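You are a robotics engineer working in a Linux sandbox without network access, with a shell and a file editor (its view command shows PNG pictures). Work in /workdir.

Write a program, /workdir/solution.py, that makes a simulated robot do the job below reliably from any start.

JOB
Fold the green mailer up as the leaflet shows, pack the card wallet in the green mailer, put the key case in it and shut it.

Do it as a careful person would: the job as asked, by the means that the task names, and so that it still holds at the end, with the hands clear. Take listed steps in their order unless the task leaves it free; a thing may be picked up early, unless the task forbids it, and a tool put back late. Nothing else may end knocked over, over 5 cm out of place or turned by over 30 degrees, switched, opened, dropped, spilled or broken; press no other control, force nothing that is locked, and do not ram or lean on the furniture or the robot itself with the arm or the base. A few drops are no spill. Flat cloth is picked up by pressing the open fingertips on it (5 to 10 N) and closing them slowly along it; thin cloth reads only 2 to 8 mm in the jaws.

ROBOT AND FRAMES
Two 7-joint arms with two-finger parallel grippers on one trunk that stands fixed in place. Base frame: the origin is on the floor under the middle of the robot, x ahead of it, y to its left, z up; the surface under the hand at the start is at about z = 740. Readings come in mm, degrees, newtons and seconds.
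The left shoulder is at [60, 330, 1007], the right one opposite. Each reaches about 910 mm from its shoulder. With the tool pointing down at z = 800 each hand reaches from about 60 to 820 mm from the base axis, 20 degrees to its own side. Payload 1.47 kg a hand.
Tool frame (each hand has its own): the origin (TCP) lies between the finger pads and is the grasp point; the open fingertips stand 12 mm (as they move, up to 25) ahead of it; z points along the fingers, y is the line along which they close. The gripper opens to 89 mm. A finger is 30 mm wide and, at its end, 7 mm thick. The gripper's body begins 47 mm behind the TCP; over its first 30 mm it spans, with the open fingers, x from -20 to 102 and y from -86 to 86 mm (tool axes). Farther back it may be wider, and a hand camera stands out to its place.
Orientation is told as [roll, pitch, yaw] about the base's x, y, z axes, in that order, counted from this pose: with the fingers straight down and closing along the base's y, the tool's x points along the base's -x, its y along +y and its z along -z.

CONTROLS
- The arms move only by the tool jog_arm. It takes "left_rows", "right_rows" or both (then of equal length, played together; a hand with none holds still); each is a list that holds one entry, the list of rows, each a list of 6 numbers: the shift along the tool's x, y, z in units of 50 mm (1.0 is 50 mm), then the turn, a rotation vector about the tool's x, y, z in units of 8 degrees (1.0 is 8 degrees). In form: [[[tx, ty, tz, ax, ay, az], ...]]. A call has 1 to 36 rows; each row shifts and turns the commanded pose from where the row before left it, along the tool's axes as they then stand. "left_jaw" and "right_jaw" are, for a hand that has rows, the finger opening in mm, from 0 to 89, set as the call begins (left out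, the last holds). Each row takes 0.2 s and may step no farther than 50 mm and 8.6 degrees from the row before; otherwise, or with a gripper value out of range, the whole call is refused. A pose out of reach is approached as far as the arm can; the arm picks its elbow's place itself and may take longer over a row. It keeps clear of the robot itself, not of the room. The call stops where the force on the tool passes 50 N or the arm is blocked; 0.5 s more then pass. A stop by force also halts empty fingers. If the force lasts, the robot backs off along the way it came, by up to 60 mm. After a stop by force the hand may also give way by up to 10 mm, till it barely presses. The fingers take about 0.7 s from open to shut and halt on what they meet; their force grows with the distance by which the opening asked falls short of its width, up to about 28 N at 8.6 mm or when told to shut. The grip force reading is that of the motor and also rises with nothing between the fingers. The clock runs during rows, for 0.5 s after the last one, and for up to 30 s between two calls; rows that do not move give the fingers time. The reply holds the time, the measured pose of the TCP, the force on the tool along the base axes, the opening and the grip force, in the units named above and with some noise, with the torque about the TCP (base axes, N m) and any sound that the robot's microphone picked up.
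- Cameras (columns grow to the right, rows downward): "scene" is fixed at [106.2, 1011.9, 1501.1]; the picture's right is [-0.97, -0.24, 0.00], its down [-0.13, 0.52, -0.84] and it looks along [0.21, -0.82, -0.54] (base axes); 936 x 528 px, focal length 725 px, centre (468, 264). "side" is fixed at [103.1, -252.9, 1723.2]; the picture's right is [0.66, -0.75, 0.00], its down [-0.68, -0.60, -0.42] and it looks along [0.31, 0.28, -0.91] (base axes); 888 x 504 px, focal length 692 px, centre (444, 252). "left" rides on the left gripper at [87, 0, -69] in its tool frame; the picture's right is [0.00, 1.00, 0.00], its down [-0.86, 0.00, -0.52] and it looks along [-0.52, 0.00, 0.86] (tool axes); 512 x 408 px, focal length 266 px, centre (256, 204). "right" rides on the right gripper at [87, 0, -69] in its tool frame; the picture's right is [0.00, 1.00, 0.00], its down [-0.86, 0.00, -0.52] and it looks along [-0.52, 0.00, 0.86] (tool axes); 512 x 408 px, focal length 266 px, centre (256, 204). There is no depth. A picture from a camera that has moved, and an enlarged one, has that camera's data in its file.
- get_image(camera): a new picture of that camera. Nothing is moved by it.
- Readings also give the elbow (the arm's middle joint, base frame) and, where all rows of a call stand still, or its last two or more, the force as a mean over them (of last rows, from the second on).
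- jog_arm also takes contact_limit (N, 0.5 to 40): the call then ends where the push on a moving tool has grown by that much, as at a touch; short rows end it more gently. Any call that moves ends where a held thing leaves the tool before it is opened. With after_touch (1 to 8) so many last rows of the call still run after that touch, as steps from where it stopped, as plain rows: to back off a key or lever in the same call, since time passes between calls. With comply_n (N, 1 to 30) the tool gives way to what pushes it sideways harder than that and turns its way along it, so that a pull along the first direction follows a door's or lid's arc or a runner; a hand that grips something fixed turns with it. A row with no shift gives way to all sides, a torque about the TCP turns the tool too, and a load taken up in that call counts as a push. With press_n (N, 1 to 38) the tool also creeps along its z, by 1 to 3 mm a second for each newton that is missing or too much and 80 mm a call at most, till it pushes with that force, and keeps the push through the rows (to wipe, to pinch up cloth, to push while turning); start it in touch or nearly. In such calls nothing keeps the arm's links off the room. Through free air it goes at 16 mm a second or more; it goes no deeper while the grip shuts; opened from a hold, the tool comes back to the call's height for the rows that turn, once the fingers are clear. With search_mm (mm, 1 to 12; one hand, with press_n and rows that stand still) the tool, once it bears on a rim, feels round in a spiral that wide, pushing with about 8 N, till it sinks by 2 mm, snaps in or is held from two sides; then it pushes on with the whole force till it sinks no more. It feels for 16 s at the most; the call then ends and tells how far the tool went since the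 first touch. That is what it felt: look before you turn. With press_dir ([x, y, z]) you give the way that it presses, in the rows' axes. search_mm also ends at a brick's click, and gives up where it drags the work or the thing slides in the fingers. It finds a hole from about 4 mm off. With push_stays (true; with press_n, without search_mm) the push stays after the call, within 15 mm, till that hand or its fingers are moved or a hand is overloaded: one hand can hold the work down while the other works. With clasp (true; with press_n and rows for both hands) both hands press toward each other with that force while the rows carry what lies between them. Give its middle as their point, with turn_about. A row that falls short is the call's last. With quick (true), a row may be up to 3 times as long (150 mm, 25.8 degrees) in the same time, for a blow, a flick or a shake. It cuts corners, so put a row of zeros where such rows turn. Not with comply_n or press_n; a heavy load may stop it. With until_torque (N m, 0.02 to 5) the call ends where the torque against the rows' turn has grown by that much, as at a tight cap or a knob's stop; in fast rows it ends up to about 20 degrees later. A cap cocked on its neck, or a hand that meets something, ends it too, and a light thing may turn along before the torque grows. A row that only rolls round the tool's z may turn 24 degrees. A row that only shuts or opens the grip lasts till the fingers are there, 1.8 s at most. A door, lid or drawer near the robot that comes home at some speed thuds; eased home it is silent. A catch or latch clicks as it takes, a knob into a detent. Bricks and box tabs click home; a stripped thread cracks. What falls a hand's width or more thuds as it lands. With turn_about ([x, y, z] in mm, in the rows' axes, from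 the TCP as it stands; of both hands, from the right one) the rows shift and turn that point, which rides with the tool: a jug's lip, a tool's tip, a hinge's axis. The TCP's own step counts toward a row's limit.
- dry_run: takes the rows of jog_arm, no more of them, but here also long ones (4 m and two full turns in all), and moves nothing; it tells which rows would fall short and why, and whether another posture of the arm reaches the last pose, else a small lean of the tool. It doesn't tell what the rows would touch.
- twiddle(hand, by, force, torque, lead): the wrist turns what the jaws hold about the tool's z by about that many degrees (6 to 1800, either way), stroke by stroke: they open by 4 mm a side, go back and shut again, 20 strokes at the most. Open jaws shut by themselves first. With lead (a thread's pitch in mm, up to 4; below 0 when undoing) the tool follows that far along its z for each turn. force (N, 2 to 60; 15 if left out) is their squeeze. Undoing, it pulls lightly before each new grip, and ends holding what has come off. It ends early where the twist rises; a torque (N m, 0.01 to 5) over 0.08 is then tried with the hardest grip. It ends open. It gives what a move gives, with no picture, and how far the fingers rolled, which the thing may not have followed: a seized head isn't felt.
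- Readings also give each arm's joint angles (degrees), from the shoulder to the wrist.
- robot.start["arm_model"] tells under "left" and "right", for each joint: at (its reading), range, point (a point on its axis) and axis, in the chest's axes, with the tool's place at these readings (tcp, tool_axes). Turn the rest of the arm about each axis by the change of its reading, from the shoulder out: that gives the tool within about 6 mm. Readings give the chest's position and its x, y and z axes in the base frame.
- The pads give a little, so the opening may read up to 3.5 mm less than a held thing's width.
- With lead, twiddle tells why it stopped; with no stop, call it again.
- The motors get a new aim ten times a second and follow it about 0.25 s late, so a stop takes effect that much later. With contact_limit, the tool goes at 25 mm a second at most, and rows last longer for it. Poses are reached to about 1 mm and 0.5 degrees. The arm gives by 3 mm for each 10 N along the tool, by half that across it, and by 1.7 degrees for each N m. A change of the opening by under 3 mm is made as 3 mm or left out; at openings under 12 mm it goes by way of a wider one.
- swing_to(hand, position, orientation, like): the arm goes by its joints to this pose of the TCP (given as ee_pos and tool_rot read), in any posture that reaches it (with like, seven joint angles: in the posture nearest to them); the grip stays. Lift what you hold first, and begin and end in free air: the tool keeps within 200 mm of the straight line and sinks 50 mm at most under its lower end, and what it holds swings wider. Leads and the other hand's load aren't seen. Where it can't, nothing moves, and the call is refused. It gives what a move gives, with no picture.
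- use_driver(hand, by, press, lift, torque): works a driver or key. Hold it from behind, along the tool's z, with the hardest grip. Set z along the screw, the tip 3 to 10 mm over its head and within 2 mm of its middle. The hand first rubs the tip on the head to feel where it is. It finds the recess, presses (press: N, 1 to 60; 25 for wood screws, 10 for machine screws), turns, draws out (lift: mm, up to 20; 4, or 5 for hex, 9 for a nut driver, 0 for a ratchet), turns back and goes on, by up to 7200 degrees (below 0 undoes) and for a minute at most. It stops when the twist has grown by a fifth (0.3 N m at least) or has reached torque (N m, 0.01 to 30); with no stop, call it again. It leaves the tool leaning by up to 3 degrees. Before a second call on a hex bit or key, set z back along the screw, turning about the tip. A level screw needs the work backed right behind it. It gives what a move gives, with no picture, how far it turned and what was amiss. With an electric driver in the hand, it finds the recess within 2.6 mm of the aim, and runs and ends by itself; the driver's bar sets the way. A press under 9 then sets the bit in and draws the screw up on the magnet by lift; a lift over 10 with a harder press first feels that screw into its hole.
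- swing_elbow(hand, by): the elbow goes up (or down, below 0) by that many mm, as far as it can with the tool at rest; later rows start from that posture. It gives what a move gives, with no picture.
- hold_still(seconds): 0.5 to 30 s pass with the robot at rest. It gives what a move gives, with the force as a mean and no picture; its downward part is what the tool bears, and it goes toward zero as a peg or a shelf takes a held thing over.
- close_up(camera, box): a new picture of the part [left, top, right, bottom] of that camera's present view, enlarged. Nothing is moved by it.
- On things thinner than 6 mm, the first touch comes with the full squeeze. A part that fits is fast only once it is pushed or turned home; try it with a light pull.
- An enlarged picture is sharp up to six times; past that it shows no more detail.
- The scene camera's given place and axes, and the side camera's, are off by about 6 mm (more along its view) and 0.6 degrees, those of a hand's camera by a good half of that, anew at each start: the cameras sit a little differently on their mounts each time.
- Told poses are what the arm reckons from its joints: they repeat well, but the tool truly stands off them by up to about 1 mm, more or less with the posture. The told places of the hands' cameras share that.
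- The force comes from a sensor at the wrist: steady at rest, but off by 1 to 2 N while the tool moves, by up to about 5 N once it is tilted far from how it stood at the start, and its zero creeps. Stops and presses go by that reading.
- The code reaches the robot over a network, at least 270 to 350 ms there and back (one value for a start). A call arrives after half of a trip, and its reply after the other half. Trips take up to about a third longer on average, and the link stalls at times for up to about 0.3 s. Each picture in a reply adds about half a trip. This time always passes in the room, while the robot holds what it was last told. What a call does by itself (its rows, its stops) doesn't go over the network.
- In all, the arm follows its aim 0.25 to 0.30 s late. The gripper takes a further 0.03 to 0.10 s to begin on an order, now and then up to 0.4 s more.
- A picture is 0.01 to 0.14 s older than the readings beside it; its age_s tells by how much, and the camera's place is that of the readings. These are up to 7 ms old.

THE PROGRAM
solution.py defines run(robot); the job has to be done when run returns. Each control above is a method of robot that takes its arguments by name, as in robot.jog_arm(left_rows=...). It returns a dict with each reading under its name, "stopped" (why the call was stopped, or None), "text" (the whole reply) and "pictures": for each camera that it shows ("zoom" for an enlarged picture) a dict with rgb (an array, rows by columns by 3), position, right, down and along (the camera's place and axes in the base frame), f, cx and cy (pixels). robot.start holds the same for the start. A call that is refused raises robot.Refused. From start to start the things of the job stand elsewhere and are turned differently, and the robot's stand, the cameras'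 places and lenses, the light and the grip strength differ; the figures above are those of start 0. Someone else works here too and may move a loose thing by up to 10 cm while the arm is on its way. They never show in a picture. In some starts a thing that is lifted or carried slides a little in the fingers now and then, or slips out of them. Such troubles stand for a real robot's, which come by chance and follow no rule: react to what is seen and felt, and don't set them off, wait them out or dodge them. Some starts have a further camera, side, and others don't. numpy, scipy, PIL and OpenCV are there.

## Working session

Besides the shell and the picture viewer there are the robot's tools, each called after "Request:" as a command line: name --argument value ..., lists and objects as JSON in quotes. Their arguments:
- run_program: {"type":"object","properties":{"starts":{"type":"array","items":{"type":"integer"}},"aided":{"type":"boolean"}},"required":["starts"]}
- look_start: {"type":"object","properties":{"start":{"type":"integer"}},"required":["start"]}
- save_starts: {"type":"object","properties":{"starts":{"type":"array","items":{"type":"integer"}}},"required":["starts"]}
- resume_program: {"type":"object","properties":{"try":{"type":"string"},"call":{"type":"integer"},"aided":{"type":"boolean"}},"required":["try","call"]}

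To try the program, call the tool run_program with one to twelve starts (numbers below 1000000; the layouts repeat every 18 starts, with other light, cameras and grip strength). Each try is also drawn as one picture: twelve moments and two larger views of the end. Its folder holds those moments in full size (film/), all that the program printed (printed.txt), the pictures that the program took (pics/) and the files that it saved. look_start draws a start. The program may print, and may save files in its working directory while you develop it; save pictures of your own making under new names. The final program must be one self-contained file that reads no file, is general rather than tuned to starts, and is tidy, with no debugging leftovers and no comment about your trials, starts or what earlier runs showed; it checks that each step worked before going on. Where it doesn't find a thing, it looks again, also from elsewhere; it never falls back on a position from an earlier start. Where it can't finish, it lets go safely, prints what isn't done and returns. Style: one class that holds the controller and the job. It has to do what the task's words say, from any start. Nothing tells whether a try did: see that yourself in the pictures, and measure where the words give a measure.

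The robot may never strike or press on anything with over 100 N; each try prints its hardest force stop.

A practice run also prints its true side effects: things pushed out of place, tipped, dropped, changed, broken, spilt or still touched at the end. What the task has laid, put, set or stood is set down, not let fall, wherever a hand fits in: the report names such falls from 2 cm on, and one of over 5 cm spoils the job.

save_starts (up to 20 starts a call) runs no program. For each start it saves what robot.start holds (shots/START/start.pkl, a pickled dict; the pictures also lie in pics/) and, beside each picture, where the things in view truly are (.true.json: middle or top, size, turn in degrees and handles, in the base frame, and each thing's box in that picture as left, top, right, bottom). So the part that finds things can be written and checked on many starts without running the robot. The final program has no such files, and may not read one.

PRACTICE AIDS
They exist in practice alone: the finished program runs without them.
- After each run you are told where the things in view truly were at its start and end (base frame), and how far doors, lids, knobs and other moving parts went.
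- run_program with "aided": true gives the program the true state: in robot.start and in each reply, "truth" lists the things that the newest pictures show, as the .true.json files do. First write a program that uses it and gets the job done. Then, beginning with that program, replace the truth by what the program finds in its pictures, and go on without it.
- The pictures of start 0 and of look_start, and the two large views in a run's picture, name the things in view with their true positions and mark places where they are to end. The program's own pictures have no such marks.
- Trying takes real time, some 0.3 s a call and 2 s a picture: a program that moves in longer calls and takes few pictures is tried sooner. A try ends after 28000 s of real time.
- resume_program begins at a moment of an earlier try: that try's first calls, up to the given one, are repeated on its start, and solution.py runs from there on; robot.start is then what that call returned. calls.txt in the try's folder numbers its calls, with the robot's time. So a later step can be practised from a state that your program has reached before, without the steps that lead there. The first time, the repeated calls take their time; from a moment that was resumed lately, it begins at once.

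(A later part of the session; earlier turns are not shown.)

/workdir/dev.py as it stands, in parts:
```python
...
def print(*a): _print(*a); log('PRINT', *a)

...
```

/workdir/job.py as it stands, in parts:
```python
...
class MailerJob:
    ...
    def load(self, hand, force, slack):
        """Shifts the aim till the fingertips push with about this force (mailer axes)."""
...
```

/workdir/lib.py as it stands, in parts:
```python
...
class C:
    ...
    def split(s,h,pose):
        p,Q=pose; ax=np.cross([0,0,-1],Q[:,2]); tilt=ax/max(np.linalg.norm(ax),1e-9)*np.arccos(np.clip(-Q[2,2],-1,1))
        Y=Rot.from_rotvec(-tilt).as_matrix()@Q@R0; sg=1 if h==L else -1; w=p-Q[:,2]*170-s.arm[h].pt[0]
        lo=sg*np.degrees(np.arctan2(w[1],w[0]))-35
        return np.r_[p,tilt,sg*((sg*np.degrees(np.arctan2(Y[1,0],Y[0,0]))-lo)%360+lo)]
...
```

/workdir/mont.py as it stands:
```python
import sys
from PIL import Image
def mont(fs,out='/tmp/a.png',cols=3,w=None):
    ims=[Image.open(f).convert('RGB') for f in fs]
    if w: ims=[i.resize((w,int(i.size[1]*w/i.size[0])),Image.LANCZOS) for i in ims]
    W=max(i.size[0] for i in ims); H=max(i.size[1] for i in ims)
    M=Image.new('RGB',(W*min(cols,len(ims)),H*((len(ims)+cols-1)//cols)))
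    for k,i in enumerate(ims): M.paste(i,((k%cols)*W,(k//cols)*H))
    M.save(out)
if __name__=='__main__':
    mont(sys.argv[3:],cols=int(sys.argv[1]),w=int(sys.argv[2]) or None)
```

Request:
run_program --starts '[100,101,102,104,105,106]'

```text
start 100: the program ran to its end; ended at 1309 s after 454 calls; force stops 0; side effects: none; picture: runs/071_start100/film.png
truly, at the start (base frame, mm): green mailer middle [362.0, -4.0, 741.0], turned -69.0 degrees; card wallet middle [374.0, 323.0, 748.0], turned -90.0 degrees; green mailer inside top [365.0, -2.0, 743.0], turned -69.0 degrees; key case middle [427.0, -245.0, 748.0], turned 87.0 degrees; green mailer left back ear middle [398.0, 129.0, 741.0], turned to 0.0 degrees (shut 90.0, open 0.0); green mailer left lid wing middle [480.0, 149.0, 741.0], turned to 0.0 degrees (shut 90.0, open 0.0); green mailer left wall top middle [307.0, 139.0, 741.0], turned to 0.0 degrees (shut 90.0, open 0.0); green mailer left outer wall middle [319.0, 109.0, 741.0], turned to -0.0 degrees (shut 90.0, open 0.0); green mailer left inner wall middle [296.0, 168.0, 741.0], turned to 0.0 degrees (shut 90.0, open 0.0); green mailer lid middle [515.0, 55.0, 741.0], turned to -0.0 degrees (shut 90.0, open 0.0); green mailer back wall middle [439.0, 26.0, 741.0], turned to -0.0 degrees (shut 90.0, open 0.0); green mailer right inner wall middle [427.0, -176.0, 741.0], turned to 0.0 degrees (shut 90.0, open 0.0); green mailer right wall top middle [416.0, -146.0, 741.0], turned to 0.0 degrees (shut 90.0, open 0.0); green mailer right outer wall middle [404.0, -116.0, 741.0], turned to -0.0 degrees (shut 90.0, open 0.0); green mailer tuck flap middle [588.0, 83.0, 741.0], turned to -0.0 degrees (shut 90.0, open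 0.0); green mailer right back ear middle [477.0, -78.0, 741.0], turned to 0.0 degrees (shut 90.0, open 0.0)
truly, at the end (base frame, mm): green mailer middle [460.0, 1.0, 741.0], turned -84.0 degrees; card wallet middle [459.0, 3.0, 751.0], turned -174.0 degrees; green mailer inside top [464.0, 2.0, 743.0], turned -84.0 degrees; key case middle [461.0, 1.0, 767.0], turned -174.0 degrees; green mailer left wall top middle [452.0, 89.0, 799.0], turned to 92.4 degrees (shut 90.0, open 0.0); green mailer right wall top middle [469.0, -86.0, 800.0], turned to 86.6 degrees (shut 90.0, open 0.0); green mailer left lid wing middle [453.0, 81.0, 776.0], turned to 89.0 degrees (shut 90.0, open 0.0); green mailer right lid wing middle [469.0, -78.0, 776.0], turned to 90.5 degrees (shut 90.0, open 0.0); green mailer left outer wall middle [452.0, 92.0, 771.0], turned to 89.5 degrees (shut 90.0, open 0.0); green mailer right outer wall middle [469.0, -89.0, 771.0], turned to 89.5 degrees (shut 90.0, open 0.0); green mailer left inner wall middle [452.0, 85.0, 771.0], turned to 86.9 degrees (shut 90.0, open 0.0); green mailer right inner wall middle [468.0, -82.0, 771.0], turned to 92.7 degrees (shut 90.0, open 0.0); green mailer left back ear middle [481.0, 91.0, 769.0], turned to 89.5 degrees (shut 90.0, open 0.0); green mailer right front ear middle [438.0, -89.0, 769.0], turned to 89.5 degrees (shut 90.0, open 0.0); green mailer lid middle [461.0, 1.0, 797.0], turned to 91.2 degrees (shut 90.0, open 0.0); green mailer left front ear middle [421.0, 85.0, 769.0], turned to 89.5 degrees (shut 90.0, open 0.0)
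truly, parts that move: green mailer left back ear turns from 90 (shut) to 0 (open) degrees: 0 at the start, -33.2 to 149.8 on the way, 89.5 at the end; green mailer left lid wing turns from 90 (shut) to 0 (open) degrees: 0 at the start, -40.2 to 150.6 on the way, 89 at the end; green mailer left wall top turns from 90 (shut) to 0 (open) degrees: 0 at the start, 0 to 99.4 on the way, 92.4 at the end; green mailer left outer wall turns from 90 (shut) to 0 (open) degrees: -0 at the start, -0 to 90.5 on the way, 89.5 at the end; green mailer left inner wall turns from 90 (shut) to 0 (open) degrees: 0 at the start, 0 to 109.6 on the way, 86.9 at the end; green mailer lid turns from 90 (shut) to 0 (open) degrees: -0 at the start, -60 to 91.2 on the way, 91.2 at the end; green mailer back wall turns from 90 (shut) to 0 (open) degrees: -0 at the start, -0 to 148.1 on the way, 91.3 at the end; green mailer right inner wall turns from 90 (shut) to 0 (open) degrees: 0 at the start, 0 to 109.6 on the way, 92.7 at the end
done: the mailer is folded, packed and shut

start 101: the program ran to its end; ended at 1361 s after 470 calls; force stops 0; side effects: none; picture: runs/071_start101/film.png
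truly, at the start (base frame, mm): green mailer middle [359.0, 15.0, 741.0], turned -87.0 degrees; card wallet middle [308.0, 281.0, 748.0], turned 128.0 degrees; green mailer inside top [363.0, 15.0, 743.0], turned -87.0 degrees; key case middle [399.0, -258.0, 748.0], turned -178.0 degrees; green mailer right back ear middle [446.0, -92.0, 741.0], turned to 0.0 degrees (shut 90.0, open 0.0); green mailer right wall top middle [366.0, -137.0, 741.0], turned to 0.0 degrees (shut 90.0, open 0.0); green mailer right inner wall middle [367.0, -169.0, 741.0], turned to 0.0 degrees (shut 90.0, open 0.0); green mailer right outer wall middle [365.0, -105.0, 741.0], turned to -0.0 degrees (shut 90.0, open 0.0); green mailer right lid wing middle [529.0, -78.0, 741.0], turned to 0.0 degrees (shut 90.0, open 0.0); green mailer back wall middle [442.0, 19.0, 741.0], turned to -0.0 degrees (shut 90.0, open 0.0); green mailer right front ear middle [283.0, -100.0, 741.0], turned to -0.0 degrees (shut 90.0, open 0.0); green mailer lid middle [523.0, 22.0, 741.0], turned to -0.0 degrees (shut 90.0, open 0.0); green mailer left back ear middle [436.0, 130.0, 741.0], turned to 0.0 degrees (shut 90.0, open 0.0); green mailer front wall middle [277.0, 11.0, 741.0], turned to 0.0 degrees (shut 90.0, open 0.0); green mailer left inner wall middle [351.0, 199.0, 741.0], turned to 0.0 degrees (shut 90.0, open 0.0); green mailer left wall top middle [352.0, 167.0, 741.0], turned to 0.0 degrees (shut 90.0, open 0.0)
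truly, at the end (base frame, mm): green mailer middle [453.0, 10.0, 741.0], turned -95.0 degrees; card wallet middle [453.0, 11.0, 751.0], turned -6.0 degrees; green mailer inside top [457.0, 9.0, 743.0], turned -95.0 degrees; key case middle [456.0, 10.0, 767.0], turned -6.0 degrees; green mailer right wall top middle [445.0, -78.0, 799.0], turned to 92.8 degrees (shut 90.0, open 0.0); green mailer left wall top middle [461.0, 97.0, 800.0], turned to 86.4 degrees (shut 90.0, open 0.0); green mailer right lid wing middle [446.0, -69.0, 776.0], turned to 90.3 degrees (shut 90.0, open 0.0); green mailer left lid wing middle [461.0, 88.0, 776.0], turned to 91.2 degrees (shut 90.0, open 0.0); green mailer right outer wall middle [445.0, -81.0, 771.0], turned to 89.5 degrees (shut 90.0, open 0.0); green mailer right inner wall middle [445.0, -74.0, 771.0], turned to 86.5 degrees (shut 90.0, open 0.0); green mailer left outer wall middle [461.0, 100.0, 771.0], turned to 89.5 degrees (shut 90.0, open 0.0); green mailer right back ear middle [475.0, -80.0, 769.0], turned to 89.5 degrees (shut 90.0, open 0.0); green mailer left inner wall middle [461.0, 93.0, 771.0], turned to 92.9 degrees (shut 90.0, open 0.0); green mailer left front ear middle [431.0, 100.0, 769.0], turned to 89.5 degrees (shut 90.0, open 0.0); green mailer lid middle [453.0, 10.0, 797.0], turned to 91.2 degrees (shut 90.0, open 0.0); green mailer right front ear middle [414.0, -75.0, 769.0], turned to 89.5 degrees (shut 90.0, open 0.0)
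truly, parts that move: green mailer right back ear turns from 90 (shut) to 0 (open) degrees: 0 at the start, -27.9 to 149.4 on the way, 89.5 at the end; green mailer right wall top turns from 90 (shut) to 0 (open) degrees: 0 at the start, -0.4 to 99.3 on the way, 92.8 at the end; green mailer right inner wall turns from 90 (shut) to 0 (open) degrees: 0 at the start, 0 to 109.3 on the way, 86.5 at the end; green mailer right outer wall turns from 90 (shut) to 0 (open) degrees: -0 at the start, -0 to 90.5 on the way, 89.5 at the end; green mailer right lid wing turns from 90 (shut) to 0 (open) degrees: 0 at the start, -1.7 to 151.8 on the way, 90.3 at the end; green mailer back wall turns from 90 (shut) to 0 (open) degrees: -0 at the start, -0 to 146.7 on the way, 91.3 at the end; green mailer right front ear turns from 90 (shut) to 0 (open) degrees: -0 at the start, -27.9 to 156.3 on the way, 89.5 at the end; green mailer lid turns from 90 (shut) to 0 (open) degrees: -0 at the start, -59.7 to 91.2 on the way, 91.2 at the end
done: the mailer is folded, packed and shut

start 102: the program ran to its end; ended at 1343 s after 464 calls; force stops 0; side effects: none; picture: runs/071_start102/film.png
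truly, at the start (base frame, mm): green mailer middle [315.0, -13.0, 741.0], turned -109.0 degrees; card wallet middle [462.0, 236.0, 748.0], turned -93.0 degrees; green mailer inside top [319.0, -14.0, 743.0], turned -109.0 degrees; key case middle [316.0, -259.0, 748.0], turned 99.0 degrees; green mailer left inner wall middle [374.0, 162.0, 741.0], turned to 0.0 degrees (shut 90.0, open 0.0); green mailer left wall top middle [364.0, 132.0, 741.0], turned to 0.0 degrees (shut 90.0, open 0.0); green mailer right lid wing middle [439.0, -161.0, 741.0], turned to 0.0 degrees (shut 90.0, open 0.0); green mailer left outer wall middle [354.0, 101.0, 741.0], turned to -0.0 degrees (shut 90.0, open 0.0); green mailer left back ear middle [428.0, 66.0, 741.0], turned to 0.0 degrees (shut 90.0, open 0.0); green mailer right back ear middle [357.0, -144.0, 741.0], turned to 0.0 degrees (shut 90.0, open 0.0); green mailer lid middle [471.0, -66.0, 741.0], turned to -0.0 degrees (shut 90.0, open 0.0); thread reel middle [510.0, 365.0, 764.0], turned -90.0 degrees; green mailer back wall middle [394.0, -39.0, 741.0], turned to -0.0 degrees (shut 90.0, open 0.0); green mailer left front ear middle [273.0, 119.0, 741.0], turned to -0.0 degrees (shut 90.0, open 0.0); green mailer tuck flap middle [544.0, -90.0, 741.0], turned to -0.0 degrees (shut 90.0, open 0.0); leather jaw cover middle [415.0, 375.0, 751.0], turned -102.0 degrees
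truly, at the end (base frame, mm): green mailer middle [450.0, -12.0, 741.0], turned -86.0 degrees; card wallet middle [452.0, -15.0, 751.0], turned 5.0 degrees; green mailer inside top [454.0, -11.0, 743.0], turned -86.0 degrees; key case middle [449.0, -12.0, 767.0], turned 4.0 degrees; green mailer left wall top middle [443.0, 76.0, 800.0], turned to 88.8 degrees (shut 90.0, open 0.0); green mailer right wall top middle [456.0, -99.0, 800.0], turned to 86.6 degrees (shut 90.0, open 0.0); green mailer left lid wing middle [445.0, 67.0, 776.0], turned to 91.1 degrees (shut 90.0, open 0.0); green mailer right lid wing middle [456.0, -90.0, 776.0], turned to 91.3 degrees (shut 90.0, open 0.0); green mailer left outer wall middle [443.0, 79.0, 771.0], turned to 89.5 degrees (shut 90.0, open 0.0); green mailer right outer wall middle [457.0, -102.0, 771.0], turned to 89.5 degrees (shut 90.0, open 0.0); green mailer left inner wall middle [444.0, 72.0, 771.0], turned to 90.5 degrees (shut 90.0, open 0.0); green mailer right inner wall middle [456.0, -95.0, 771.0], turned to 92.7 degrees (shut 90.0, open 0.0); green mailer left back ear middle [473.0, 78.0, 769.0], turned to 89.5 degrees (shut 90.0, open 0.0); green mailer right front ear middle [426.0, -101.0, 769.0], turned to 89.5 degrees (shut 90.0, open 0.0); green mailer left front ear middle [413.0, 73.0, 769.0], turned to 89.5 degrees (shut 90.0, open 0.0); green mailer lid middle [450.0, -12.0, 797.0], turned to 91.2 degrees (shut 90.0, open 0.0)
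truly, parts that move: green mailer left inner wall turns from 90 (shut) to 0 (open) degrees: 0 at the start, 0 to 108 on the way, 90.5 at the end; green mailer left wall top turns from 90 (shut) to 0 (open) degrees: 0 at the start, -0.4 to 99.4 on the way, 88.8 at the end; green mailer right lid wing turns from 90 (shut) to 0 (open) degrees: 0 at the start, -1.9 to 153.6 on the way, 91.3 at the end; green mailer left outer wall turns from 90 (shut) to 0 (open) degrees: -0 at the start, -0 to 90.5 on the way, 89.5 at the end; green mailer left back ear turns from 90 (shut) to 0 (open) degrees: 0 at the start, -28.4 to 150.4 on the way, 89.5 at the end; green mailer right back ear turns from 90 (shut) to 0 (open) degrees: 0 at the start, -28.4 to 149.8 on the way, 89.5 at the end; green mailer lid turns from 90 (shut) to 0 (open) degrees: -0 at the start, -59.3 to 91.2 on the way, 91.2 at the end; green mailer back wall turns from 90 (shut) to 0 (open) degrees: -0 at the start, -0 to 147.1 on the way, 91.3 at the end
done: the mailer is folded, packed and shut

start 104: the program ran to its end; ended at 1350 s after 484 calls; force stops 0; side effects: none; picture: runs/071_start104/film.png
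truly, at the start (base frame, mm): green mailer middle [418.0, -25.0, 741.0], turned -103.0 degrees; card wallet middle [575.0, 176.0, 748.0], turned 4.0 degrees; green mailer inside top [422.0, -26.0, 743.0], turned -103.0 degrees; key case middle [648.0, -266.0, 748.0], turned -94.0 degrees; green mailer left inner wall middle [459.0, 154.0, 741.0], turned to 0.0 degrees (shut 90.0, open 0.0); green mailer left wall top middle [452.0, 123.0, 741.0], turned to 0.0 degrees (shut 90.0, open 0.0); green mailer right back ear middle [473.0, -152.0, 741.0], turned to 0.0 degrees (shut 90.0, open 0.0); green mailer left outer wall middle [444.0, 92.0, 741.0], turned to -0.0 degrees (shut 90.0, open 0.0); green mailer right inner wall middle [377.0, -205.0, 741.0], turned to 0.0 degrees (shut 90.0, open 0.0); green mailer right wall top middle [384.0, -174.0, 741.0], turned to 0.0 degrees (shut 90.0, open 0.0); green mailer right lid wing middle [556.0, -160.0, 741.0], turned to 0.0 degrees (shut 90.0, open 0.0); green mailer left front ear middle [363.0, 101.0, 741.0], turned to -0.0 degrees (shut 90.0, open 0.0); green mailer right outer wall middle [391.0, -142.0, 741.0], turned to -0.0 degrees (shut 90.0, open 0.0); green mailer left back ear middle [522.0, 65.0, 741.0], turned to 0.0 degrees (shut 90.0, open 0.0); pin knob middle [430.0, 328.0, 749.0], turned 90.0 degrees; leather jaw cover middle [515.0, 325.0, 751.0], turned -102.0 degrees
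truly, at the end (base frame, mm): green mailer middle [435.0, -20.0, 741.0], turned -85.0 degrees; card wallet middle [437.0, -16.0, 751.0], turned 6.0 degrees; green mailer inside top [438.0, -20.0, 743.0], turned -85.0 degrees; key case middle [433.0, -23.0, 767.0], turned 5.0 degrees; green mailer left wall top middle [427.0, 67.0, 799.0], turned to 93.3 degrees (shut 90.0, open 0.0); green mailer right wall top middle [442.0, -108.0, 800.0], turned to 85.3 degrees (shut 90.0, open 0.0); green mailer left lid wing middle [428.0, 59.0, 776.0], turned to 91.0 degrees (shut 90.0, open 0.0); green mailer right lid wing middle [442.0, -99.0, 776.0], turned to 90.0 degrees (shut 90.0, open 0.0); green mailer left outer wall middle [426.0, 71.0, 771.0], turned to 89.5 degrees (shut 90.0, open 0.0); green mailer right outer wall middle [443.0, -111.0, 771.0], turned to 89.5 degrees (shut 90.0, open 0.0); green mailer left inner wall middle [427.0, 63.0, 771.0], turned to 86.0 degrees (shut 90.0, open 0.0); green mailer right inner wall middle [442.0, -104.0, 772.0], turned to 94.0 degrees (shut 90.0, open 0.0); green mailer left back ear middle [456.0, 70.0, 769.0], turned to 89.5 degrees (shut 90.0, open 0.0); green mailer right front ear middle [412.0, -110.0, 769.0], turned to 89.5 degrees (shut 90.0, open 0.0); green mailer lid middle [435.0, -20.0, 797.0], turned to 91.2 degrees (shut 90.0, open 0.0); green mailer left front ear middle [396.0, 64.0, 769.0], turned to 89.5 degrees (shut 90.0, open 0.0)
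truly, parts that move: green mailer left inner wall turns from 90 (shut) to 0 (open) degrees: 0 at the start, 0 to 98.8 on the way, 86 at the end; green mailer left wall top turns from 90 (shut) to 0 (open) degrees: 0 at the start, -0.3 to 98.8 on the way, 93.3 at the end; green mailer right back ear turns from 90 (shut) to 0 (open) degrees: 0 at the start, -30.2 to 148.9 on the way, 89.5 at the end; green mailer left outer wall turns from 90 (shut) to 0 (open) degrees: -0 at the start, -0 to 90.5 on the way, 89.5 at the end; green mailer right inner wall turns from 90 (shut) to 0 (open) degrees: 0 at the start, 0 to 110.2 on the way, 94 at the end; green mailer right wall top turns from 90 (shut) to 0 (open) degrees: 0 at the start, 0 to 92.5 on the way, 85.3 at the end; green mailer right lid wing turns from 90 (shut) to 0 (open) degrees: 0 at the start, -1.9 to 151.4 on the way, 90 at the end; green mailer left front ear turns from 90 (shut) to 0 (open) degrees: -0 at the start, -28.1 to 152.1 on the way, 89.5 at the end
while trying to lay the key case in its place: stopped in row 8 (right hand): the held thing left the tool; the commanded pose is now the measured one
while trying to lay the key case in its place: stopped in row 5 (right hand): the held thing left the tool; the commanded pose is now the measured one
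done: the mailer is folded, packed and shut

start 105: the program ran to its end; ended at 1354 s after 461 calls; force stops 0; side effects: none; picture: runs/071_start105/film.png
truly, at the start (base frame, mm): green mailer middle [319.0, -57.0, 741.0], turned -72.0 degrees; card wallet middle [446.0, 218.0, 748.0], turned -164.0 degrees; green mailer inside top [323.0, -56.0, 743.0], turned -72.0 degrees; key case middle [332.0, -326.0, 748.0], turned 24.0 degrees; green mailer left lid wing middle [446.0, 89.0, 741.0], turned to 0.0 degrees (shut 90.0, open 0.0); green mailer tuck flap middle [550.0, 16.0, 741.0], turned to -0.0 degrees (shut 90.0, open 0.0); green mailer lid middle [476.0, -7.0, 741.0], turned to -0.0 degrees (shut 90.0, open 0.0); green mailer left back ear middle [363.0, 73.0, 741.0], turned to 0.0 degrees (shut 90.0, open 0.0); green mailer back wall middle [399.0, -32.0, 741.0], turned to -0.0 degrees (shut 90.0, open 0.0); green mailer right inner wall middle [375.0, -233.0, 741.0], turned to 0.0 degrees (shut 90.0, open 0.0); green mailer right lid wing middle [507.0, -103.0, 741.0], turned to 0.0 degrees (shut 90.0, open 0.0); green mailer right wall top middle [366.0, -202.0, 741.0], turned to 0.0 degrees (shut 90.0, open 0.0); mailer leaflet middle [751.0, -42.0, 873.0], turned -72.0 degrees; thread reel middle [510.0, 315.0, 764.0], turned -90.0 degrees; green mailer right outer wall middle [356.0, -172.0, 741.0], turned to -0.0 degrees (shut 90.0, open 0.0); green mailer right back ear middle [431.0, -138.0, 741.0], turned to 0.0 degrees (shut 90.0, open 0.0)
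truly, at the end (base frame, mm): green mailer middle [459.0, -27.0, 741.0], turned -96.0 degrees; card wallet middle [458.0, -23.0, 751.0], turned 173.0 degrees; green mailer inside top [463.0, -27.0, 743.0], turned -96.0 degrees; key case middle [456.0, -27.0, 767.0], turned 173.0 degrees; green mailer right wall top middle [449.0, -114.0, 799.0], turned to 92.8 degrees (shut 90.0, open 0.0); green mailer left wall top middle [468.0, 60.0, 800.0], turned to 87.7 degrees (shut 90.0, open 0.0); green mailer right lid wing middle [451.0, -105.0, 776.0], turned to 91.7 degrees (shut 90.0, open 0.0); green mailer left lid wing middle [468.0, 52.0, 776.0], turned to 91.7 degrees (shut 90.0, open 0.0); green mailer right outer wall middle [449.0, -117.0, 771.0], turned to 89.5 degrees (shut 90.0, open 0.0); green mailer right inner wall middle [450.0, -110.0, 771.0], turned to 86.5 degrees (shut 90.0, open 0.0); green mailer left outer wall middle [468.0, 64.0, 771.0], turned to 89.5 degrees (shut 90.0, open 0.0); green mailer right back ear middle [479.0, -117.0, 769.0], turned to 89.5 degrees (shut 90.0, open 0.0); green mailer left inner wall middle [468.0, 57.0, 771.0], turned to 91.6 degrees (shut 90.0, open 0.0); green mailer left front ear middle [438.0, 64.0, 769.0], turned to 89.5 degrees (shut 90.0, open 0.0); green mailer lid middle [459.0, -27.0, 797.0], turned to 91.2 degrees (shut 90.0, open 0.0); green mailer right front ear middle [419.0, -111.0, 769.0], turned to 89.5 degrees (shut 90.0, open 0.0)
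truly, parts that move: green mailer left lid wing turns from 90 (shut) to 0 (open) degrees: 0 at the start, -28.6 to 154.1 on the way, 91.7 at the end; green mailer tuck flap turns from 90 (shut) to 0 (open) degrees: -0 at the start, -0 to 112.9 on the way, 88.3 at the end; green mailer lid turns from 90 (shut) to 0 (open) degrees: -0 at the start, -62.8 to 91.2 on the way, 91.2 at the end; green mailer left back ear turns from 90 (shut) to 0 (open) degrees: 0 at the start, -45.2 to 151.4 on the way, 89.5 at the end; green mailer back wall turns from 90 (shut) to 0 (open) degrees: -0 at the start, -0 to 151 on the way, 91.3 at the end; green mailer right inner wall turns from 90 (shut) to 0 (open) degrees: 0 at the start, 0 to 108 on the way, 86.5 at the end; green mailer right lid wing turns from 90 (shut) to 0 (open) degrees: 0 at the start, -4.4 to 154.3 on the way, 91.7 at the end; green mailer right wall top turns from 90 (shut) to 0 (open) degrees: 0 at the start, -0.4 to 99.5 on the way, 92.8 at the end
done: the mailer is folded, packed and shut

start 106: the program ran to its end; ended at 1299 s after 449 calls; force stops 0; side effects: none; picture: runs/071_start106/film.png
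truly, at the start (base frame, mm): green mailer middle [433.0, 20.0, 741.0], turned -105.0 degrees; card wallet middle [582.0, 303.0, 748.0], turned 17.0 degrees; green mailer inside top [437.0, 19.0, 743.0], turned -105.0 degrees; key case middle [452.0, -232.0, 748.0], turned -95.0 degrees; green mailer left inner wall middle [480.0, 198.0, 741.0], turned to 0.0 degrees (shut 90.0, open 0.0); green mailer left wall top middle [472.0, 167.0, 741.0], turned to 0.0 degrees (shut 90.0, open 0.0); green mailer left outer wall middle [464.0, 136.0, 741.0], turned to -0.0 degrees (shut 90.0, open 0.0); green mailer left front ear middle [382.0, 148.0, 741.0], turned to -0.0 degrees (shut 90.0, open 0.0); leather jaw cover middle [465.0, 425.0, 751.0], turned -102.0 degrees; green mailer left back ear middle [540.0, 106.0, 741.0], turned to 0.0 degrees (shut 90.0, open 0.0); thread reel middle [560.0, 415.0, 764.0], turned -90.0 degrees; pin knob middle [380.0, 428.0, 749.0], turned 90.0 degrees; green mailer right wall top middle [395.0, -128.0, 741.0], turned to 0.0 degrees (shut 90.0, open 0.0); green mailer right back ear middle [484.0, -109.0, 741.0], turned to 0.0 degrees (shut 90.0, open 0.0); green mailer right outer wall middle [403.0, -97.0, 741.0], turned to -0.0 degrees (shut 90.0, open 0.0); green mailer right inner wall middle [387.0, -159.0, 741.0], turned to 0.0 degrees (shut 90.0, open 0.0)
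truly, at the end (base frame, mm): green mailer middle [456.0, 7.0, 741.0], turned -84.0 degrees; card wallet middle [454.0, 6.0, 751.0], turned 7.0 degrees; green mailer inside top [460.0, 7.0, 743.0], turned -84.0 degrees; key case middle [460.0, 9.0, 767.0], turned 8.0 degrees; green mailer left wall top middle [447.0, 94.0, 800.0], turned to 90.3 degrees (shut 90.0, open 0.0); green mailer right wall top middle [465.0, -81.0, 800.0], turned to 85.1 degrees (shut 90.0, open 0.0); green mailer left lid wing middle [448.0, 85.0, 776.0], turned to 91.4 degrees (shut 90.0, open 0.0); green mailer right lid wing middle [465.0, -73.0, 776.0], turned to 89.4 degrees (shut 90.0, open 0.0); green mailer left outer wall middle [446.0, 97.0, 771.0], turned to 89.5 degrees (shut 90.0, open 0.0); green mailer right outer wall middle [466.0, -84.0, 771.0], turned to 89.5 degrees (shut 90.0, open 0.0); green mailer left inner wall middle [447.0, 90.0, 771.0], turned to 89.0 degrees (shut 90.0, open 0.0); green mailer right inner wall middle [465.0, -77.0, 772.0], turned to 94.1 degrees (shut 90.0, open 0.0); green mailer left back ear middle [476.0, 97.0, 769.0], turned to 89.5 degrees (shut 90.0, open 0.0); green mailer right front ear middle [435.0, -84.0, 769.0], turned to 89.5 degrees (shut 90.0, open 0.0); green mailer lid middle [456.0, 7.0, 797.0], turned to 91.2 degrees (shut 90.0, open 0.0); green mailer left front ear middle [416.0, 90.0, 769.0], turned to 89.5 degrees (shut 90.0, open 0.0)
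truly, parts that move: green mailer left inner wall turns from 90 (shut) to 0 (open) degrees: 0 at the start, 0 to 109.7 on the way, 89 at the end; green mailer left wall top turns from 90 (shut) to 0 (open) degrees: 0 at the start, -0.4 to 99.5 on the way, 90.3 at the end; green mailer left outer wall turns from 90 (shut) to 0 (open) degrees: -0 at the start, -0 to 90.5 on the way, 89.5 at the end; green mailer left front ear turns from 90 (shut) to 0 (open) degrees: -0 at the start, -23.7 to 158 on the way, 89.5 at the end; green mailer left back ear turns from 90 (shut) to 0 (open) degrees: 0 at the start, -27.9 to 148.3 on the way, 89.5 at the end; green mailer right wall top turns from 90 (shut) to 0 (open) degrees: 0 at the start, 0 to 92.5 on the way, 85.1 at the end; green mailer right back ear turns from 90 (shut) to 0 (open) degrees: 0 at the start, -27.9 to 150.6 on the way, 89.5 at the end; green mailer right outer wall turns from 90 (shut) to 0 (open) degrees: -0 at the start, -0 to 90.5 on the way, 89.5 at the end
done: the mailer is folded, packed and shut
```

```bash
cd /workdir && for s in 100 101 102 104 105 106; do ls runs/071_start$s/pics/*.png | tail -2; done; ls runs/071_start104/film; echo; cat runs/071_start104/printed.txt; echo; cat runs/070_start115/printed.txt
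```

```text
runs/071_start100/pics/511_zoom.png
runs/071_start100/pics/512_zoom.png
runs/071_start101/pics/527_zoom.png
runs/071_start101/pics/528_zoom.png
runs/071_start102/pics/522_zoom.png
runs/071_start102/pics/523_zoom.png
runs/071_start104/pics/541_zoom.png
runs/071_start104/pics/542_zoom.png
runs/071_start105/pics/516_zoom.png
runs/071_start105/pics/517_zoom.png
runs/071_start106/pics/504_zoom.png
runs/071_start106/pics/505_zoom.png
00_0s.png
01_37s.png
02_82s.png
03_150s.png
04_222s.png
05_311s.png
06_437s.png
07_615s.png
08_801s.png
09_999s.png
10_1175s.png
11_1350s.png

while trying to lay the key case in its place: stopped in row 8 (right hand): the held thing left the tool; the commanded pose is now the measured one
while trying to lay the key case in its place: stopped in row 5 (right hand): the held thing left the tool; the commanded pose is now the measured one
done: the mailer is folded, packed and shut

while trying to lay the key case in its place: stopped in row 6 (right hand): the held thing left the tool; the commanded pose is now the measured one
done: the mailer is folded, packed and shut
```

View /workdir/runs/071_start104/film.png

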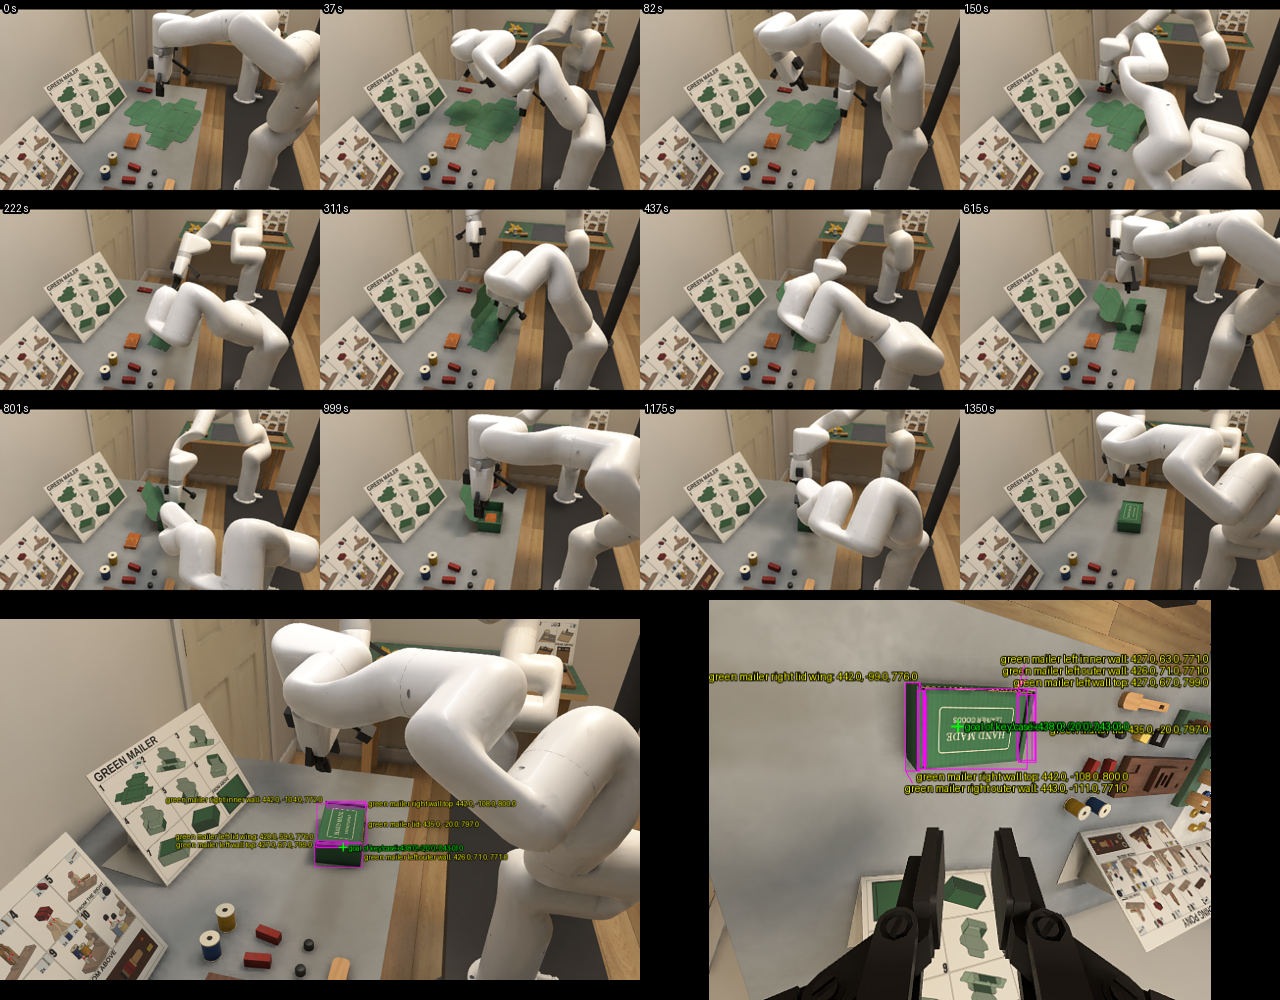

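```bash
cd /workdir && python3 mont.py 3 430 $(for s in 100 101 102 104 105 106; do ls runs/071_start$s/pics/*.png | tail -1; done) && cp /tmp/a.png /tmp/final.png; grep -n -i "left the tool" runs/071_start104/calls.txt runs/070_start115/calls.txt | cut -c1-400; head -3 runs/071_start104/calls.txt | cut -c1-300; ls runs/071_start104; grep -n "def " job.py | sed -n 1,200p
```

```text
1 6.0 s swing_to
2 10.1 s swing_to
3 11.5 s hold_still
calls.txt
film
film.png
pics
printed.txt
solution.py
32:def vec(*parts):
36:def unit(a):
40:def cos(degrees):
44:def sin(degrees):
48:def turn(axis, degrees):
52:def spin(vector):
56:def arc(a, b):
63:def tool(lean_u=0, lean_v=0, heading=180):
69:def ahead(jaw):
74:def droop(axes, jaw=0):
79:def corner(axes, normal):
84:def above(pose, height):
88:def blank():
90:    def whole(half):
126:    def __init__(self, robot):
146:    def own(self):
150:    def other(self):
154:    def axes(self):
159:    def origin(self):
163:    def lid(self):
167:    def at(self, point, axes, jaw=0, part=(0, 0)):
172:    def pose(self, hand):
175:    def tip(self, hand):
182:    def chain(self, hand, joints):
198:    def follow(self, hand, joints, pose, rounds, wrap=False):
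215:    def strain(self, hand, joints):
228:    def posture(self, hand, poses):
250:    def give(self, hand, force):
258:    def line(self, hand, a, b, step, twist):
277:    def path(self, hand, poses, step=30, twist=7.5):
284:    def settle(self, *hands):
288:    def play(self, paths, jaw=None, still=0, **options):
323:    def move(self, hand, *poses, step=30, **options):
326:    def grip(self, hand, jaw, still=4):
329:    def pinch(self, hand, what, least, most, jaw=0):
334:    def wait(self, seconds):
338:    def over(self, hand, pose, height=200, jaw=0):
341:    def press(self, hand, poses, force, direction, still=0):
346:    def load(self, hand, force, slack):
356:    def pin(self, hand, pose, force=30, brace=(0, 0)):
367:    def hold(self, hand, pose, force=30, brace=(0, 0), jaw=0):
371:    def on_card(self, u, v, axes, jaw=0):
374:    def hover(self, hand, pose):
382:    def swing(self, hand, pose, joints=None):
384:        def go(point, axes, like):
399:    def perform(self, stroke, sides, *options):
421:    def lifted(pose):
424:    def withdraw(self, back=0):
446:    def draw_blank():
462:    def frames(state):
472:    def view(self, camera, picture):
487:    def snap(self, camera, zoom=False):
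503:    def lens(view, state):
509:    def project(self, view, state, points):
516:    def sample(image, pixels):
519:    def edges(self, state, marks, along=0.0):
523:    def cast(self, view, state, pixels):
537:    def scan(self, views, names, choices, cell):
547:        def cover(values):
553:    def match(self, view, reach):
581:    def misses(self, view, state, marks, normals, found):
585:    def fit(self, views, names, reaches):
594:            def misses():
613:    def ground(self, view, steps, height=0):
618:    def search(self, views, twist):
631:    def watch(self, hand, place, target, heading=180):
637:    def take_posts(self, forward=-70, heading=180):
645:    def survey(self):
662:    def look(self, expected):
689:    def tint(name, rgb):
695:    def spot(self, name, view):
697:        def reshape(mask, step, size):
700:        def outlines(mask):
703:        def filled(shapes):
722:    def locate(self, name, near):
735:        def block(x, y, floor, yaw, pitch):
739:        def cover(guess):
758:    def sightings(self, name):
775:    def find(self, name):
782:    def start_front(self, v):
783:        def pusher(u, z):
790:    def lift_front(self, v):
803:    def crease_front(self, v):
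806:        def behind(a):
812:        def upon(a):
823:    def start_back(self, pose, brace):
827:    def lift_lid(self):
831:        def beside(gap, z):
844:    def raise_back(self):
848:        def notch(back):
859:    def sweep_back(self):
861:        def edge(a):
872:    def crease_back(self):
874:        def wall(a):
892:    def slide(self, place, heading):
894:        def wall():
908:    def fold_ear(self, end):
913:        def ear(a):
933:    def roll_side(self):
938:        def flap(outer, inner, radius, lean, jaw=0):
945:        def holder(z, tilt=0):
948:        def astride(jaw):
980:    def click_side(self):
982:        def rim(z):
991:    def free_side(self):
1002:    def put_down(self, hand, name):
1012:    def carry(self, name, spot, heading):
1022:        def stroke(flip, swap):
1033:            def holding(*underside):
1056:        def clears_lid(flip):
1067:    def on_lid(self, lid, along, inward=0.0, v=0.0):
1071:    def steady(self):
1078:    def stand_lid(self):
1080:        def behind(lid):
1090:    def fold_wing(self):
1094:        def edge(lid, along):
1097:        def wing(a):
1116:    def fold_tuck(self):
1120:        def flap(lid, tuck, radius=19):
1137:    def shut_lid(self):
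1140:        def rear(lid, radius, pitch, jaw):
1144:        def vee(lid, tuck, radius):
1171:    def pursue(self, what, choose, repeats=3):
1187:    def outline(self, name, found):
1192:    def bring(self, name, spot, heading):
1195:        def choose():
1204:    def fold_front(self):
1205:        def choose():
1212:    def fold_back(self):
1218:        def in_the_way(side):
1223:        def choose():
1241:    def line_up(self):
1243:        def overlap(seen, depth, left, right):
1246:        def choose():
1267:    def fold_ears(self):
1268:        def choose():
1276:    def fold_sides(self):
1278:        def choose():
1293:    def pack(self):
1299:    def shut(self):
1300:        def choose():
1312:    def work(self):
1326:def run(robot):
```

View /tmp/final.png

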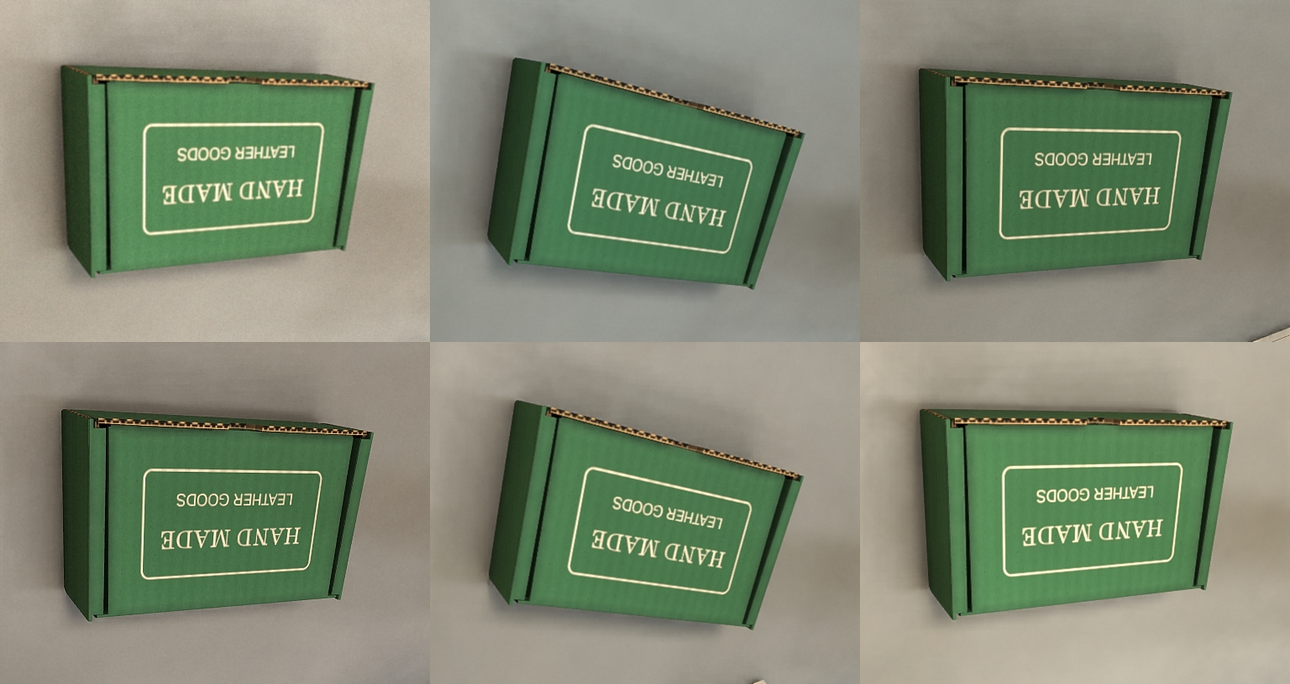

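```bash
cd /workdir && sed -n 1000,1066p job.py; sed -n 1168,1203p job.py; sed -n 1290,1327p job.py; grep -n "" runs/071_start104/calls.txt | sed -n 355,410p | cut -d: -f2- | tr '\n' ';'; echo; python3 - <<'E'
import json,glob
for run,lo,hi in (("071_start104",405,460),("070_start115",410,432)):
    print(run)
    for f in sorted(glob.glob(f"runs/{run}/pics/*_right.json")):
        n=int(f.split('/')[-1][:3])
        if lo<=n<=hi:
            d=json.load(open(f)); print(n, [round(x) for x in d.get('position',[0,0,0])], d.get('t'))
E
```

```text
    # ------------------------------------------------------------------ packing

    def put_down(self, hand, name):
        """Lowers an item till it touches, unless it has slipped out, and opens the fingers."""
        (point, axes), width = self.aim[hand], ITEMS[name][0][0]
        self.carrying = False
        if self.script is None:
            self.seen[name] = point, 0, 0
            if self.now[hand + "_width"] > width - 9:
                self.move(hand, (vec(*point[:2], TABLE + ahead(width) + 4), axes), step=2, contact_limit=3)
            self.move(hand, above(self.aim[hand], 1), jaw=max(width, self.now[hand + "_width"]) + 6, still=3)

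    def carry(self, name, spot, heading):
        """Takes an item by its long sides and lays it level on a spot (mailer axes), jaws toward heading."""
        width, length, thick = ITEMS[name][0]
        middle, yaw, pitch = self.seen[name]
        u, v, z = (middle - self.origin) @ turn("z", self.state["heading"])
        side, near, inside = 1 if v > 0 else -1, np.hypot(u, v) < NEAR, abs(u) < 54 and abs(v) < 84 and z < 58
        spot = vec(*spot) * (1, side, 1)
        # a propped item is taken toward its raised end, where the walls leave room for the fingers
        tips = middle + pitch / 2.5 * turn("xz", (pitch, yaw))[:, 1] - (1 + abs(pitch) / 9) * UP

        def stroke(flip, swap):
            hand, lean = self.own, pitch * flip / 90
            first = np.clip(lean, -10, 10)
            last = np.clip(first - lean, -25, 25)
            axes = tool(0, 0, yaw + flip) @ turn("y", first)
            grasp = tips - ahead(width) * axes[:, 2], axes
            if inside:
                swap = np.copysign(90, axes[:, 0] @ self.axes[:, 1])
            level = self.at(spot, tool(0, 0, side * heading + swap) @ turn("y", last))[1]
            offset = level @ axes.T @ (grasp[0] - middle) + (thick + length * abs(sin(lean + last - first))) / 2 * UP

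            def holding(*underside):
                return self.origin + self.axes @ underside + offset, level

            self.move(hand, above(grasp, 190), above(grasp, 70), step=40, jaw=width + (10 if near else 20), still=2)
            if self.script is None and not near:
                seen = self.spot(name, self.snap(hand))
                if not seen or np.linalg.norm(seen[0] - middle) > 45:
                    raise RuntimeError(f"the {name} has moved")
                grasp = grasp[0] + seen[0] - middle, turn("z", (seen[1] - yaw + 90) % 180 - 90) @ axes
            self.move(hand, above(grasp, 40), grasp, step=8, contact_limit=8)
            lifted = above(grasp, 15 + spot[2] if inside else max(20, 86 - z))
            aside = lifted[0] + max(0, 215 - abs(v)) * self.axes[:, 1], lifted[1]
            way = [] if inside else [aside, holding(spot[0], 215, 78), holding(*spot[:2], 78)]
            try:
                self.pinch(hand, f"the {name}", width - 9, width + 3, width - 14)
                self.carrying = True
                self.move(hand, lifted, *way, holding(*spot[:2], spot[2] + 18), step=20, still=2)
            finally:
                self.put_down(hand, name)
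            self.laid = self.script is None
            self.move(hand, above(self.aim[hand], 80), step=15)
            return {"lid": self.state["lid"]}

        def clears_lid(flip):
            u, v, _ = (middle + 90 * vec(cos(yaw + flip), sin(yaw + flip), 0) - self.origin) @ self.axes
            return self.tries % 3 == 2 or not (25 < u < 190 and abs(v) < 165)

        self.laid = False
        self.swing(HANDS[-side], ASIDE[HANDS[-side]])
        flips = sorted((90, -90), key=lambda flip: cos(yaw + flip))
        self.perform(stroke, [side], [*filter(clears_lid, flips)] or flips, (90, -90))

    # ------------------------------------------------------------------ wings, tuck flap and lid


    # ------------------------------------------------------------------ the job

    def pursue(self, what, choose, repeats=3):
        """Does the action that choose() names and looks at what came of it, till none is needed."""
        done = []
        while action := choose():
            self.tries, self.expected = done.count(action), {}
            if self.tries > repeats:
                raise RuntimeError(f"could not {what}")
            done.append(action)
            try:
                action[0](*action[1:])
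                self.withdraw()
            except (RuntimeError, self.robot.Refused) as trouble:
                print(f"while trying to {what}: {trouble}")
                self.withdraw(70)
            self.look(self.expected)

    def outline(self, name, found):
        """An item's corners in mailer axes."""
        corners = np.array([(1, 1, 0), (1, -1, 0), (-1, -1, 0), (-1, 1, 0)]) * ITEMS[name][0] / 2
        return (found[0] + corners @ turn("z", found[1]).T - self.origin) @ self.axes

    def bring(self, name, spot, heading):
        """Carries an item till it is seen to lie on a spot (mailer axes).  One that has slipped out and
        fallen there is laid anew, if the fingers can get round it."""
        def choose():
            u, v, z = (self.find(name)[0] - self.origin) @ turn("z", self.state["heading"]) - spot
            there.append(abs(u) < 26 and abs(v) < 40 and z < 20)
            if not (there[-1] and (self.laid or sum(there) > 2)):
                return self.carry, name, tuple(spot), heading

        self.laid, there = False, []
        self.pursue(f"lay the {name} in its place", choose, 9)

                print(f"the {HANDS[side]} wall stands, but not both of its tabs were heard to click")
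            self.line_up()

    def pack(self):
        floor = 2 * SKIN
        for name, ((*_, thick), _) in ITEMS.items():
            self.bring(name, vec(0, 0, floor), 0)
            floor += thick

    def shut(self):
        def choose():
            wings = [side for side in (-1, 1) if self.state["wing", side] < 80]
            if self.lid > 168 and self.state["tuck"] > 78:
                return None
            if self.lid < 72:
                return self.perform, self.stand_lid, HANDS
            if wings:
                return self.perform, self.fold_wing, wings[:1]
            return self.perform, self.fold_tuck if self.state["tuck"] < 48 else self.shut_lid, HANDS

        self.pursue("shut the lid", choose)

    def work(self):
        steps = [("finding the mailer", self.survey), ("the front wall", self.fold_front),
                 ("the back wall", self.fold_back), ("the ears", self.fold_ears), ("the side walls", self.fold_sides),
                 ("packing the card wallet and the key case", self.pack), ("shutting the mailer", self.shut)]
        try:
            while steps:
                steps[0][1]()
                steps.pop(0)
            print("done: the mailer is folded, packed and shut")
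        except (RuntimeError, self.robot.Refused) as trouble:
            self.withdraw(70)
            print(f"{trouble}; not done:", ", ".join(what for what, _ in steps))


def run(robot):
    MailerJob(robot).work()
355 964.8 s jog_arm;356 966.4 s jog_arm;357 968.8 s jog_arm;358 970.6 s swing_to;359 973.3 s swing_to;360 974.6 s hold_still;361 974.9 s close_up;362 975.5 s close_up;363 976.5 s get_image;364 977.1 s get_image;365 979.2 s swing_to;366 982.0 s swing_to;367 984.3 s jog_arm;368 984.6 s get_image;369 988.5 s jog_arm;370 990.9 s jog_arm;371 998.9 s jog_arm;372 1004.2 s jog_arm;373 1007.3 s jog_arm;374 1008.9 s jog_arm;375 1011.0 s jog_arm;376 1013.9 s jog_arm;377 1016.0 s swing_to;378 1022.2 s swing_to;379 1023.6 s hold_still;380 1024.0 s close_up;381 1024.5 s close_up;382 1025.5 s get_image;383 1026.0 s get_image;384 1033.3 s swing_to;385 1039.4 s swing_to;386 1040.9 s jog_arm;387 1042.8 s jog_arm;388 1044.3 s jog_arm;389 1047.0 s jog_arm;390 1049.7 s jog_arm;391 1053.6 s jog_arm;392 1059.5 s hold_still;393 1062.3 s jog_arm;394 1064.8 s jog_arm;395 1071.2 s swing_to;396 1077.4 s swing_to;397 1078.7 s hold_still;398 1079.1 s close_up;399 1079.7 s close_up;400 1087.2 s swing_to;401 1091.9 s swing_to;402 1093.9 s jog_arm;403 1096.2 s jog_arm;404 1098.7 s jog_arm;405 1101.3 s jog_arm;406 1109.4 s jog_arm;407 1111.7 s jog_arm;408 1120.6 s hold_still;409 1123.4 s jog_arm;410 1125.6 s jog_arm;
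071_start104
416 [363, -216, 1140] None
420 [558, -265, 910] None
436 [363, -216, 1140] None
070_start115
420 [370, -194, 1141] None
422 [370, -194, 1141] None
426 [559, -181, 910] None
```

```bash
cd /workdir && ls runs/071_start104/pics/*.png | sed -n '412,470p' | xargs -n1 basename | tr '\n' ' '; echo; ls runs/070_start115/pics/*.png | sed -n '410,445p' | xargs -n1 basename | tr '\n' ' '
```

```text
basename: missing operand
Try 'basename --help' for more information.
basename: missing operand
Try 'basename --help' for more information.
```

```bash
cd /workdir && ls runs/071_start104/pics/ | grep png | awk -F_ '$1>=400 && $1<=480' | tr '\n' ' '; echo; ls runs/070_start115/pics/ | grep png | awk -F_ '$1>=405 && $1<=450' | tr '\n' ' '
```

```text
400_right.png 404_right.png 413_zoom.png 414_zoom.png 415_left.png 416_right.png 420_right.png 433_zoom.png 434_zoom.png 435_left.png 436_right.png 452_zoom.png 453_zoom.png 472_zoom.png 473_zoom.png 
405_left.png 417_zoom.png 418_zoom.png 419_left.png 420_right.png 421_left.png 422_right.png 426_right.png 435_zoom.png 436_zoom.png 437_left.png 438_right.png 442_right.png 
```

```bash
cd /workdir && python3 mont.py 4 400 runs/071_start104/pics/{404_right,416_right,420_right,436_right,434_zoom,453_zoom}.png runs/070_start115/pics/{420_right,422_right,426_right,438_right,442_right}.png
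```

```text
(no output)
```

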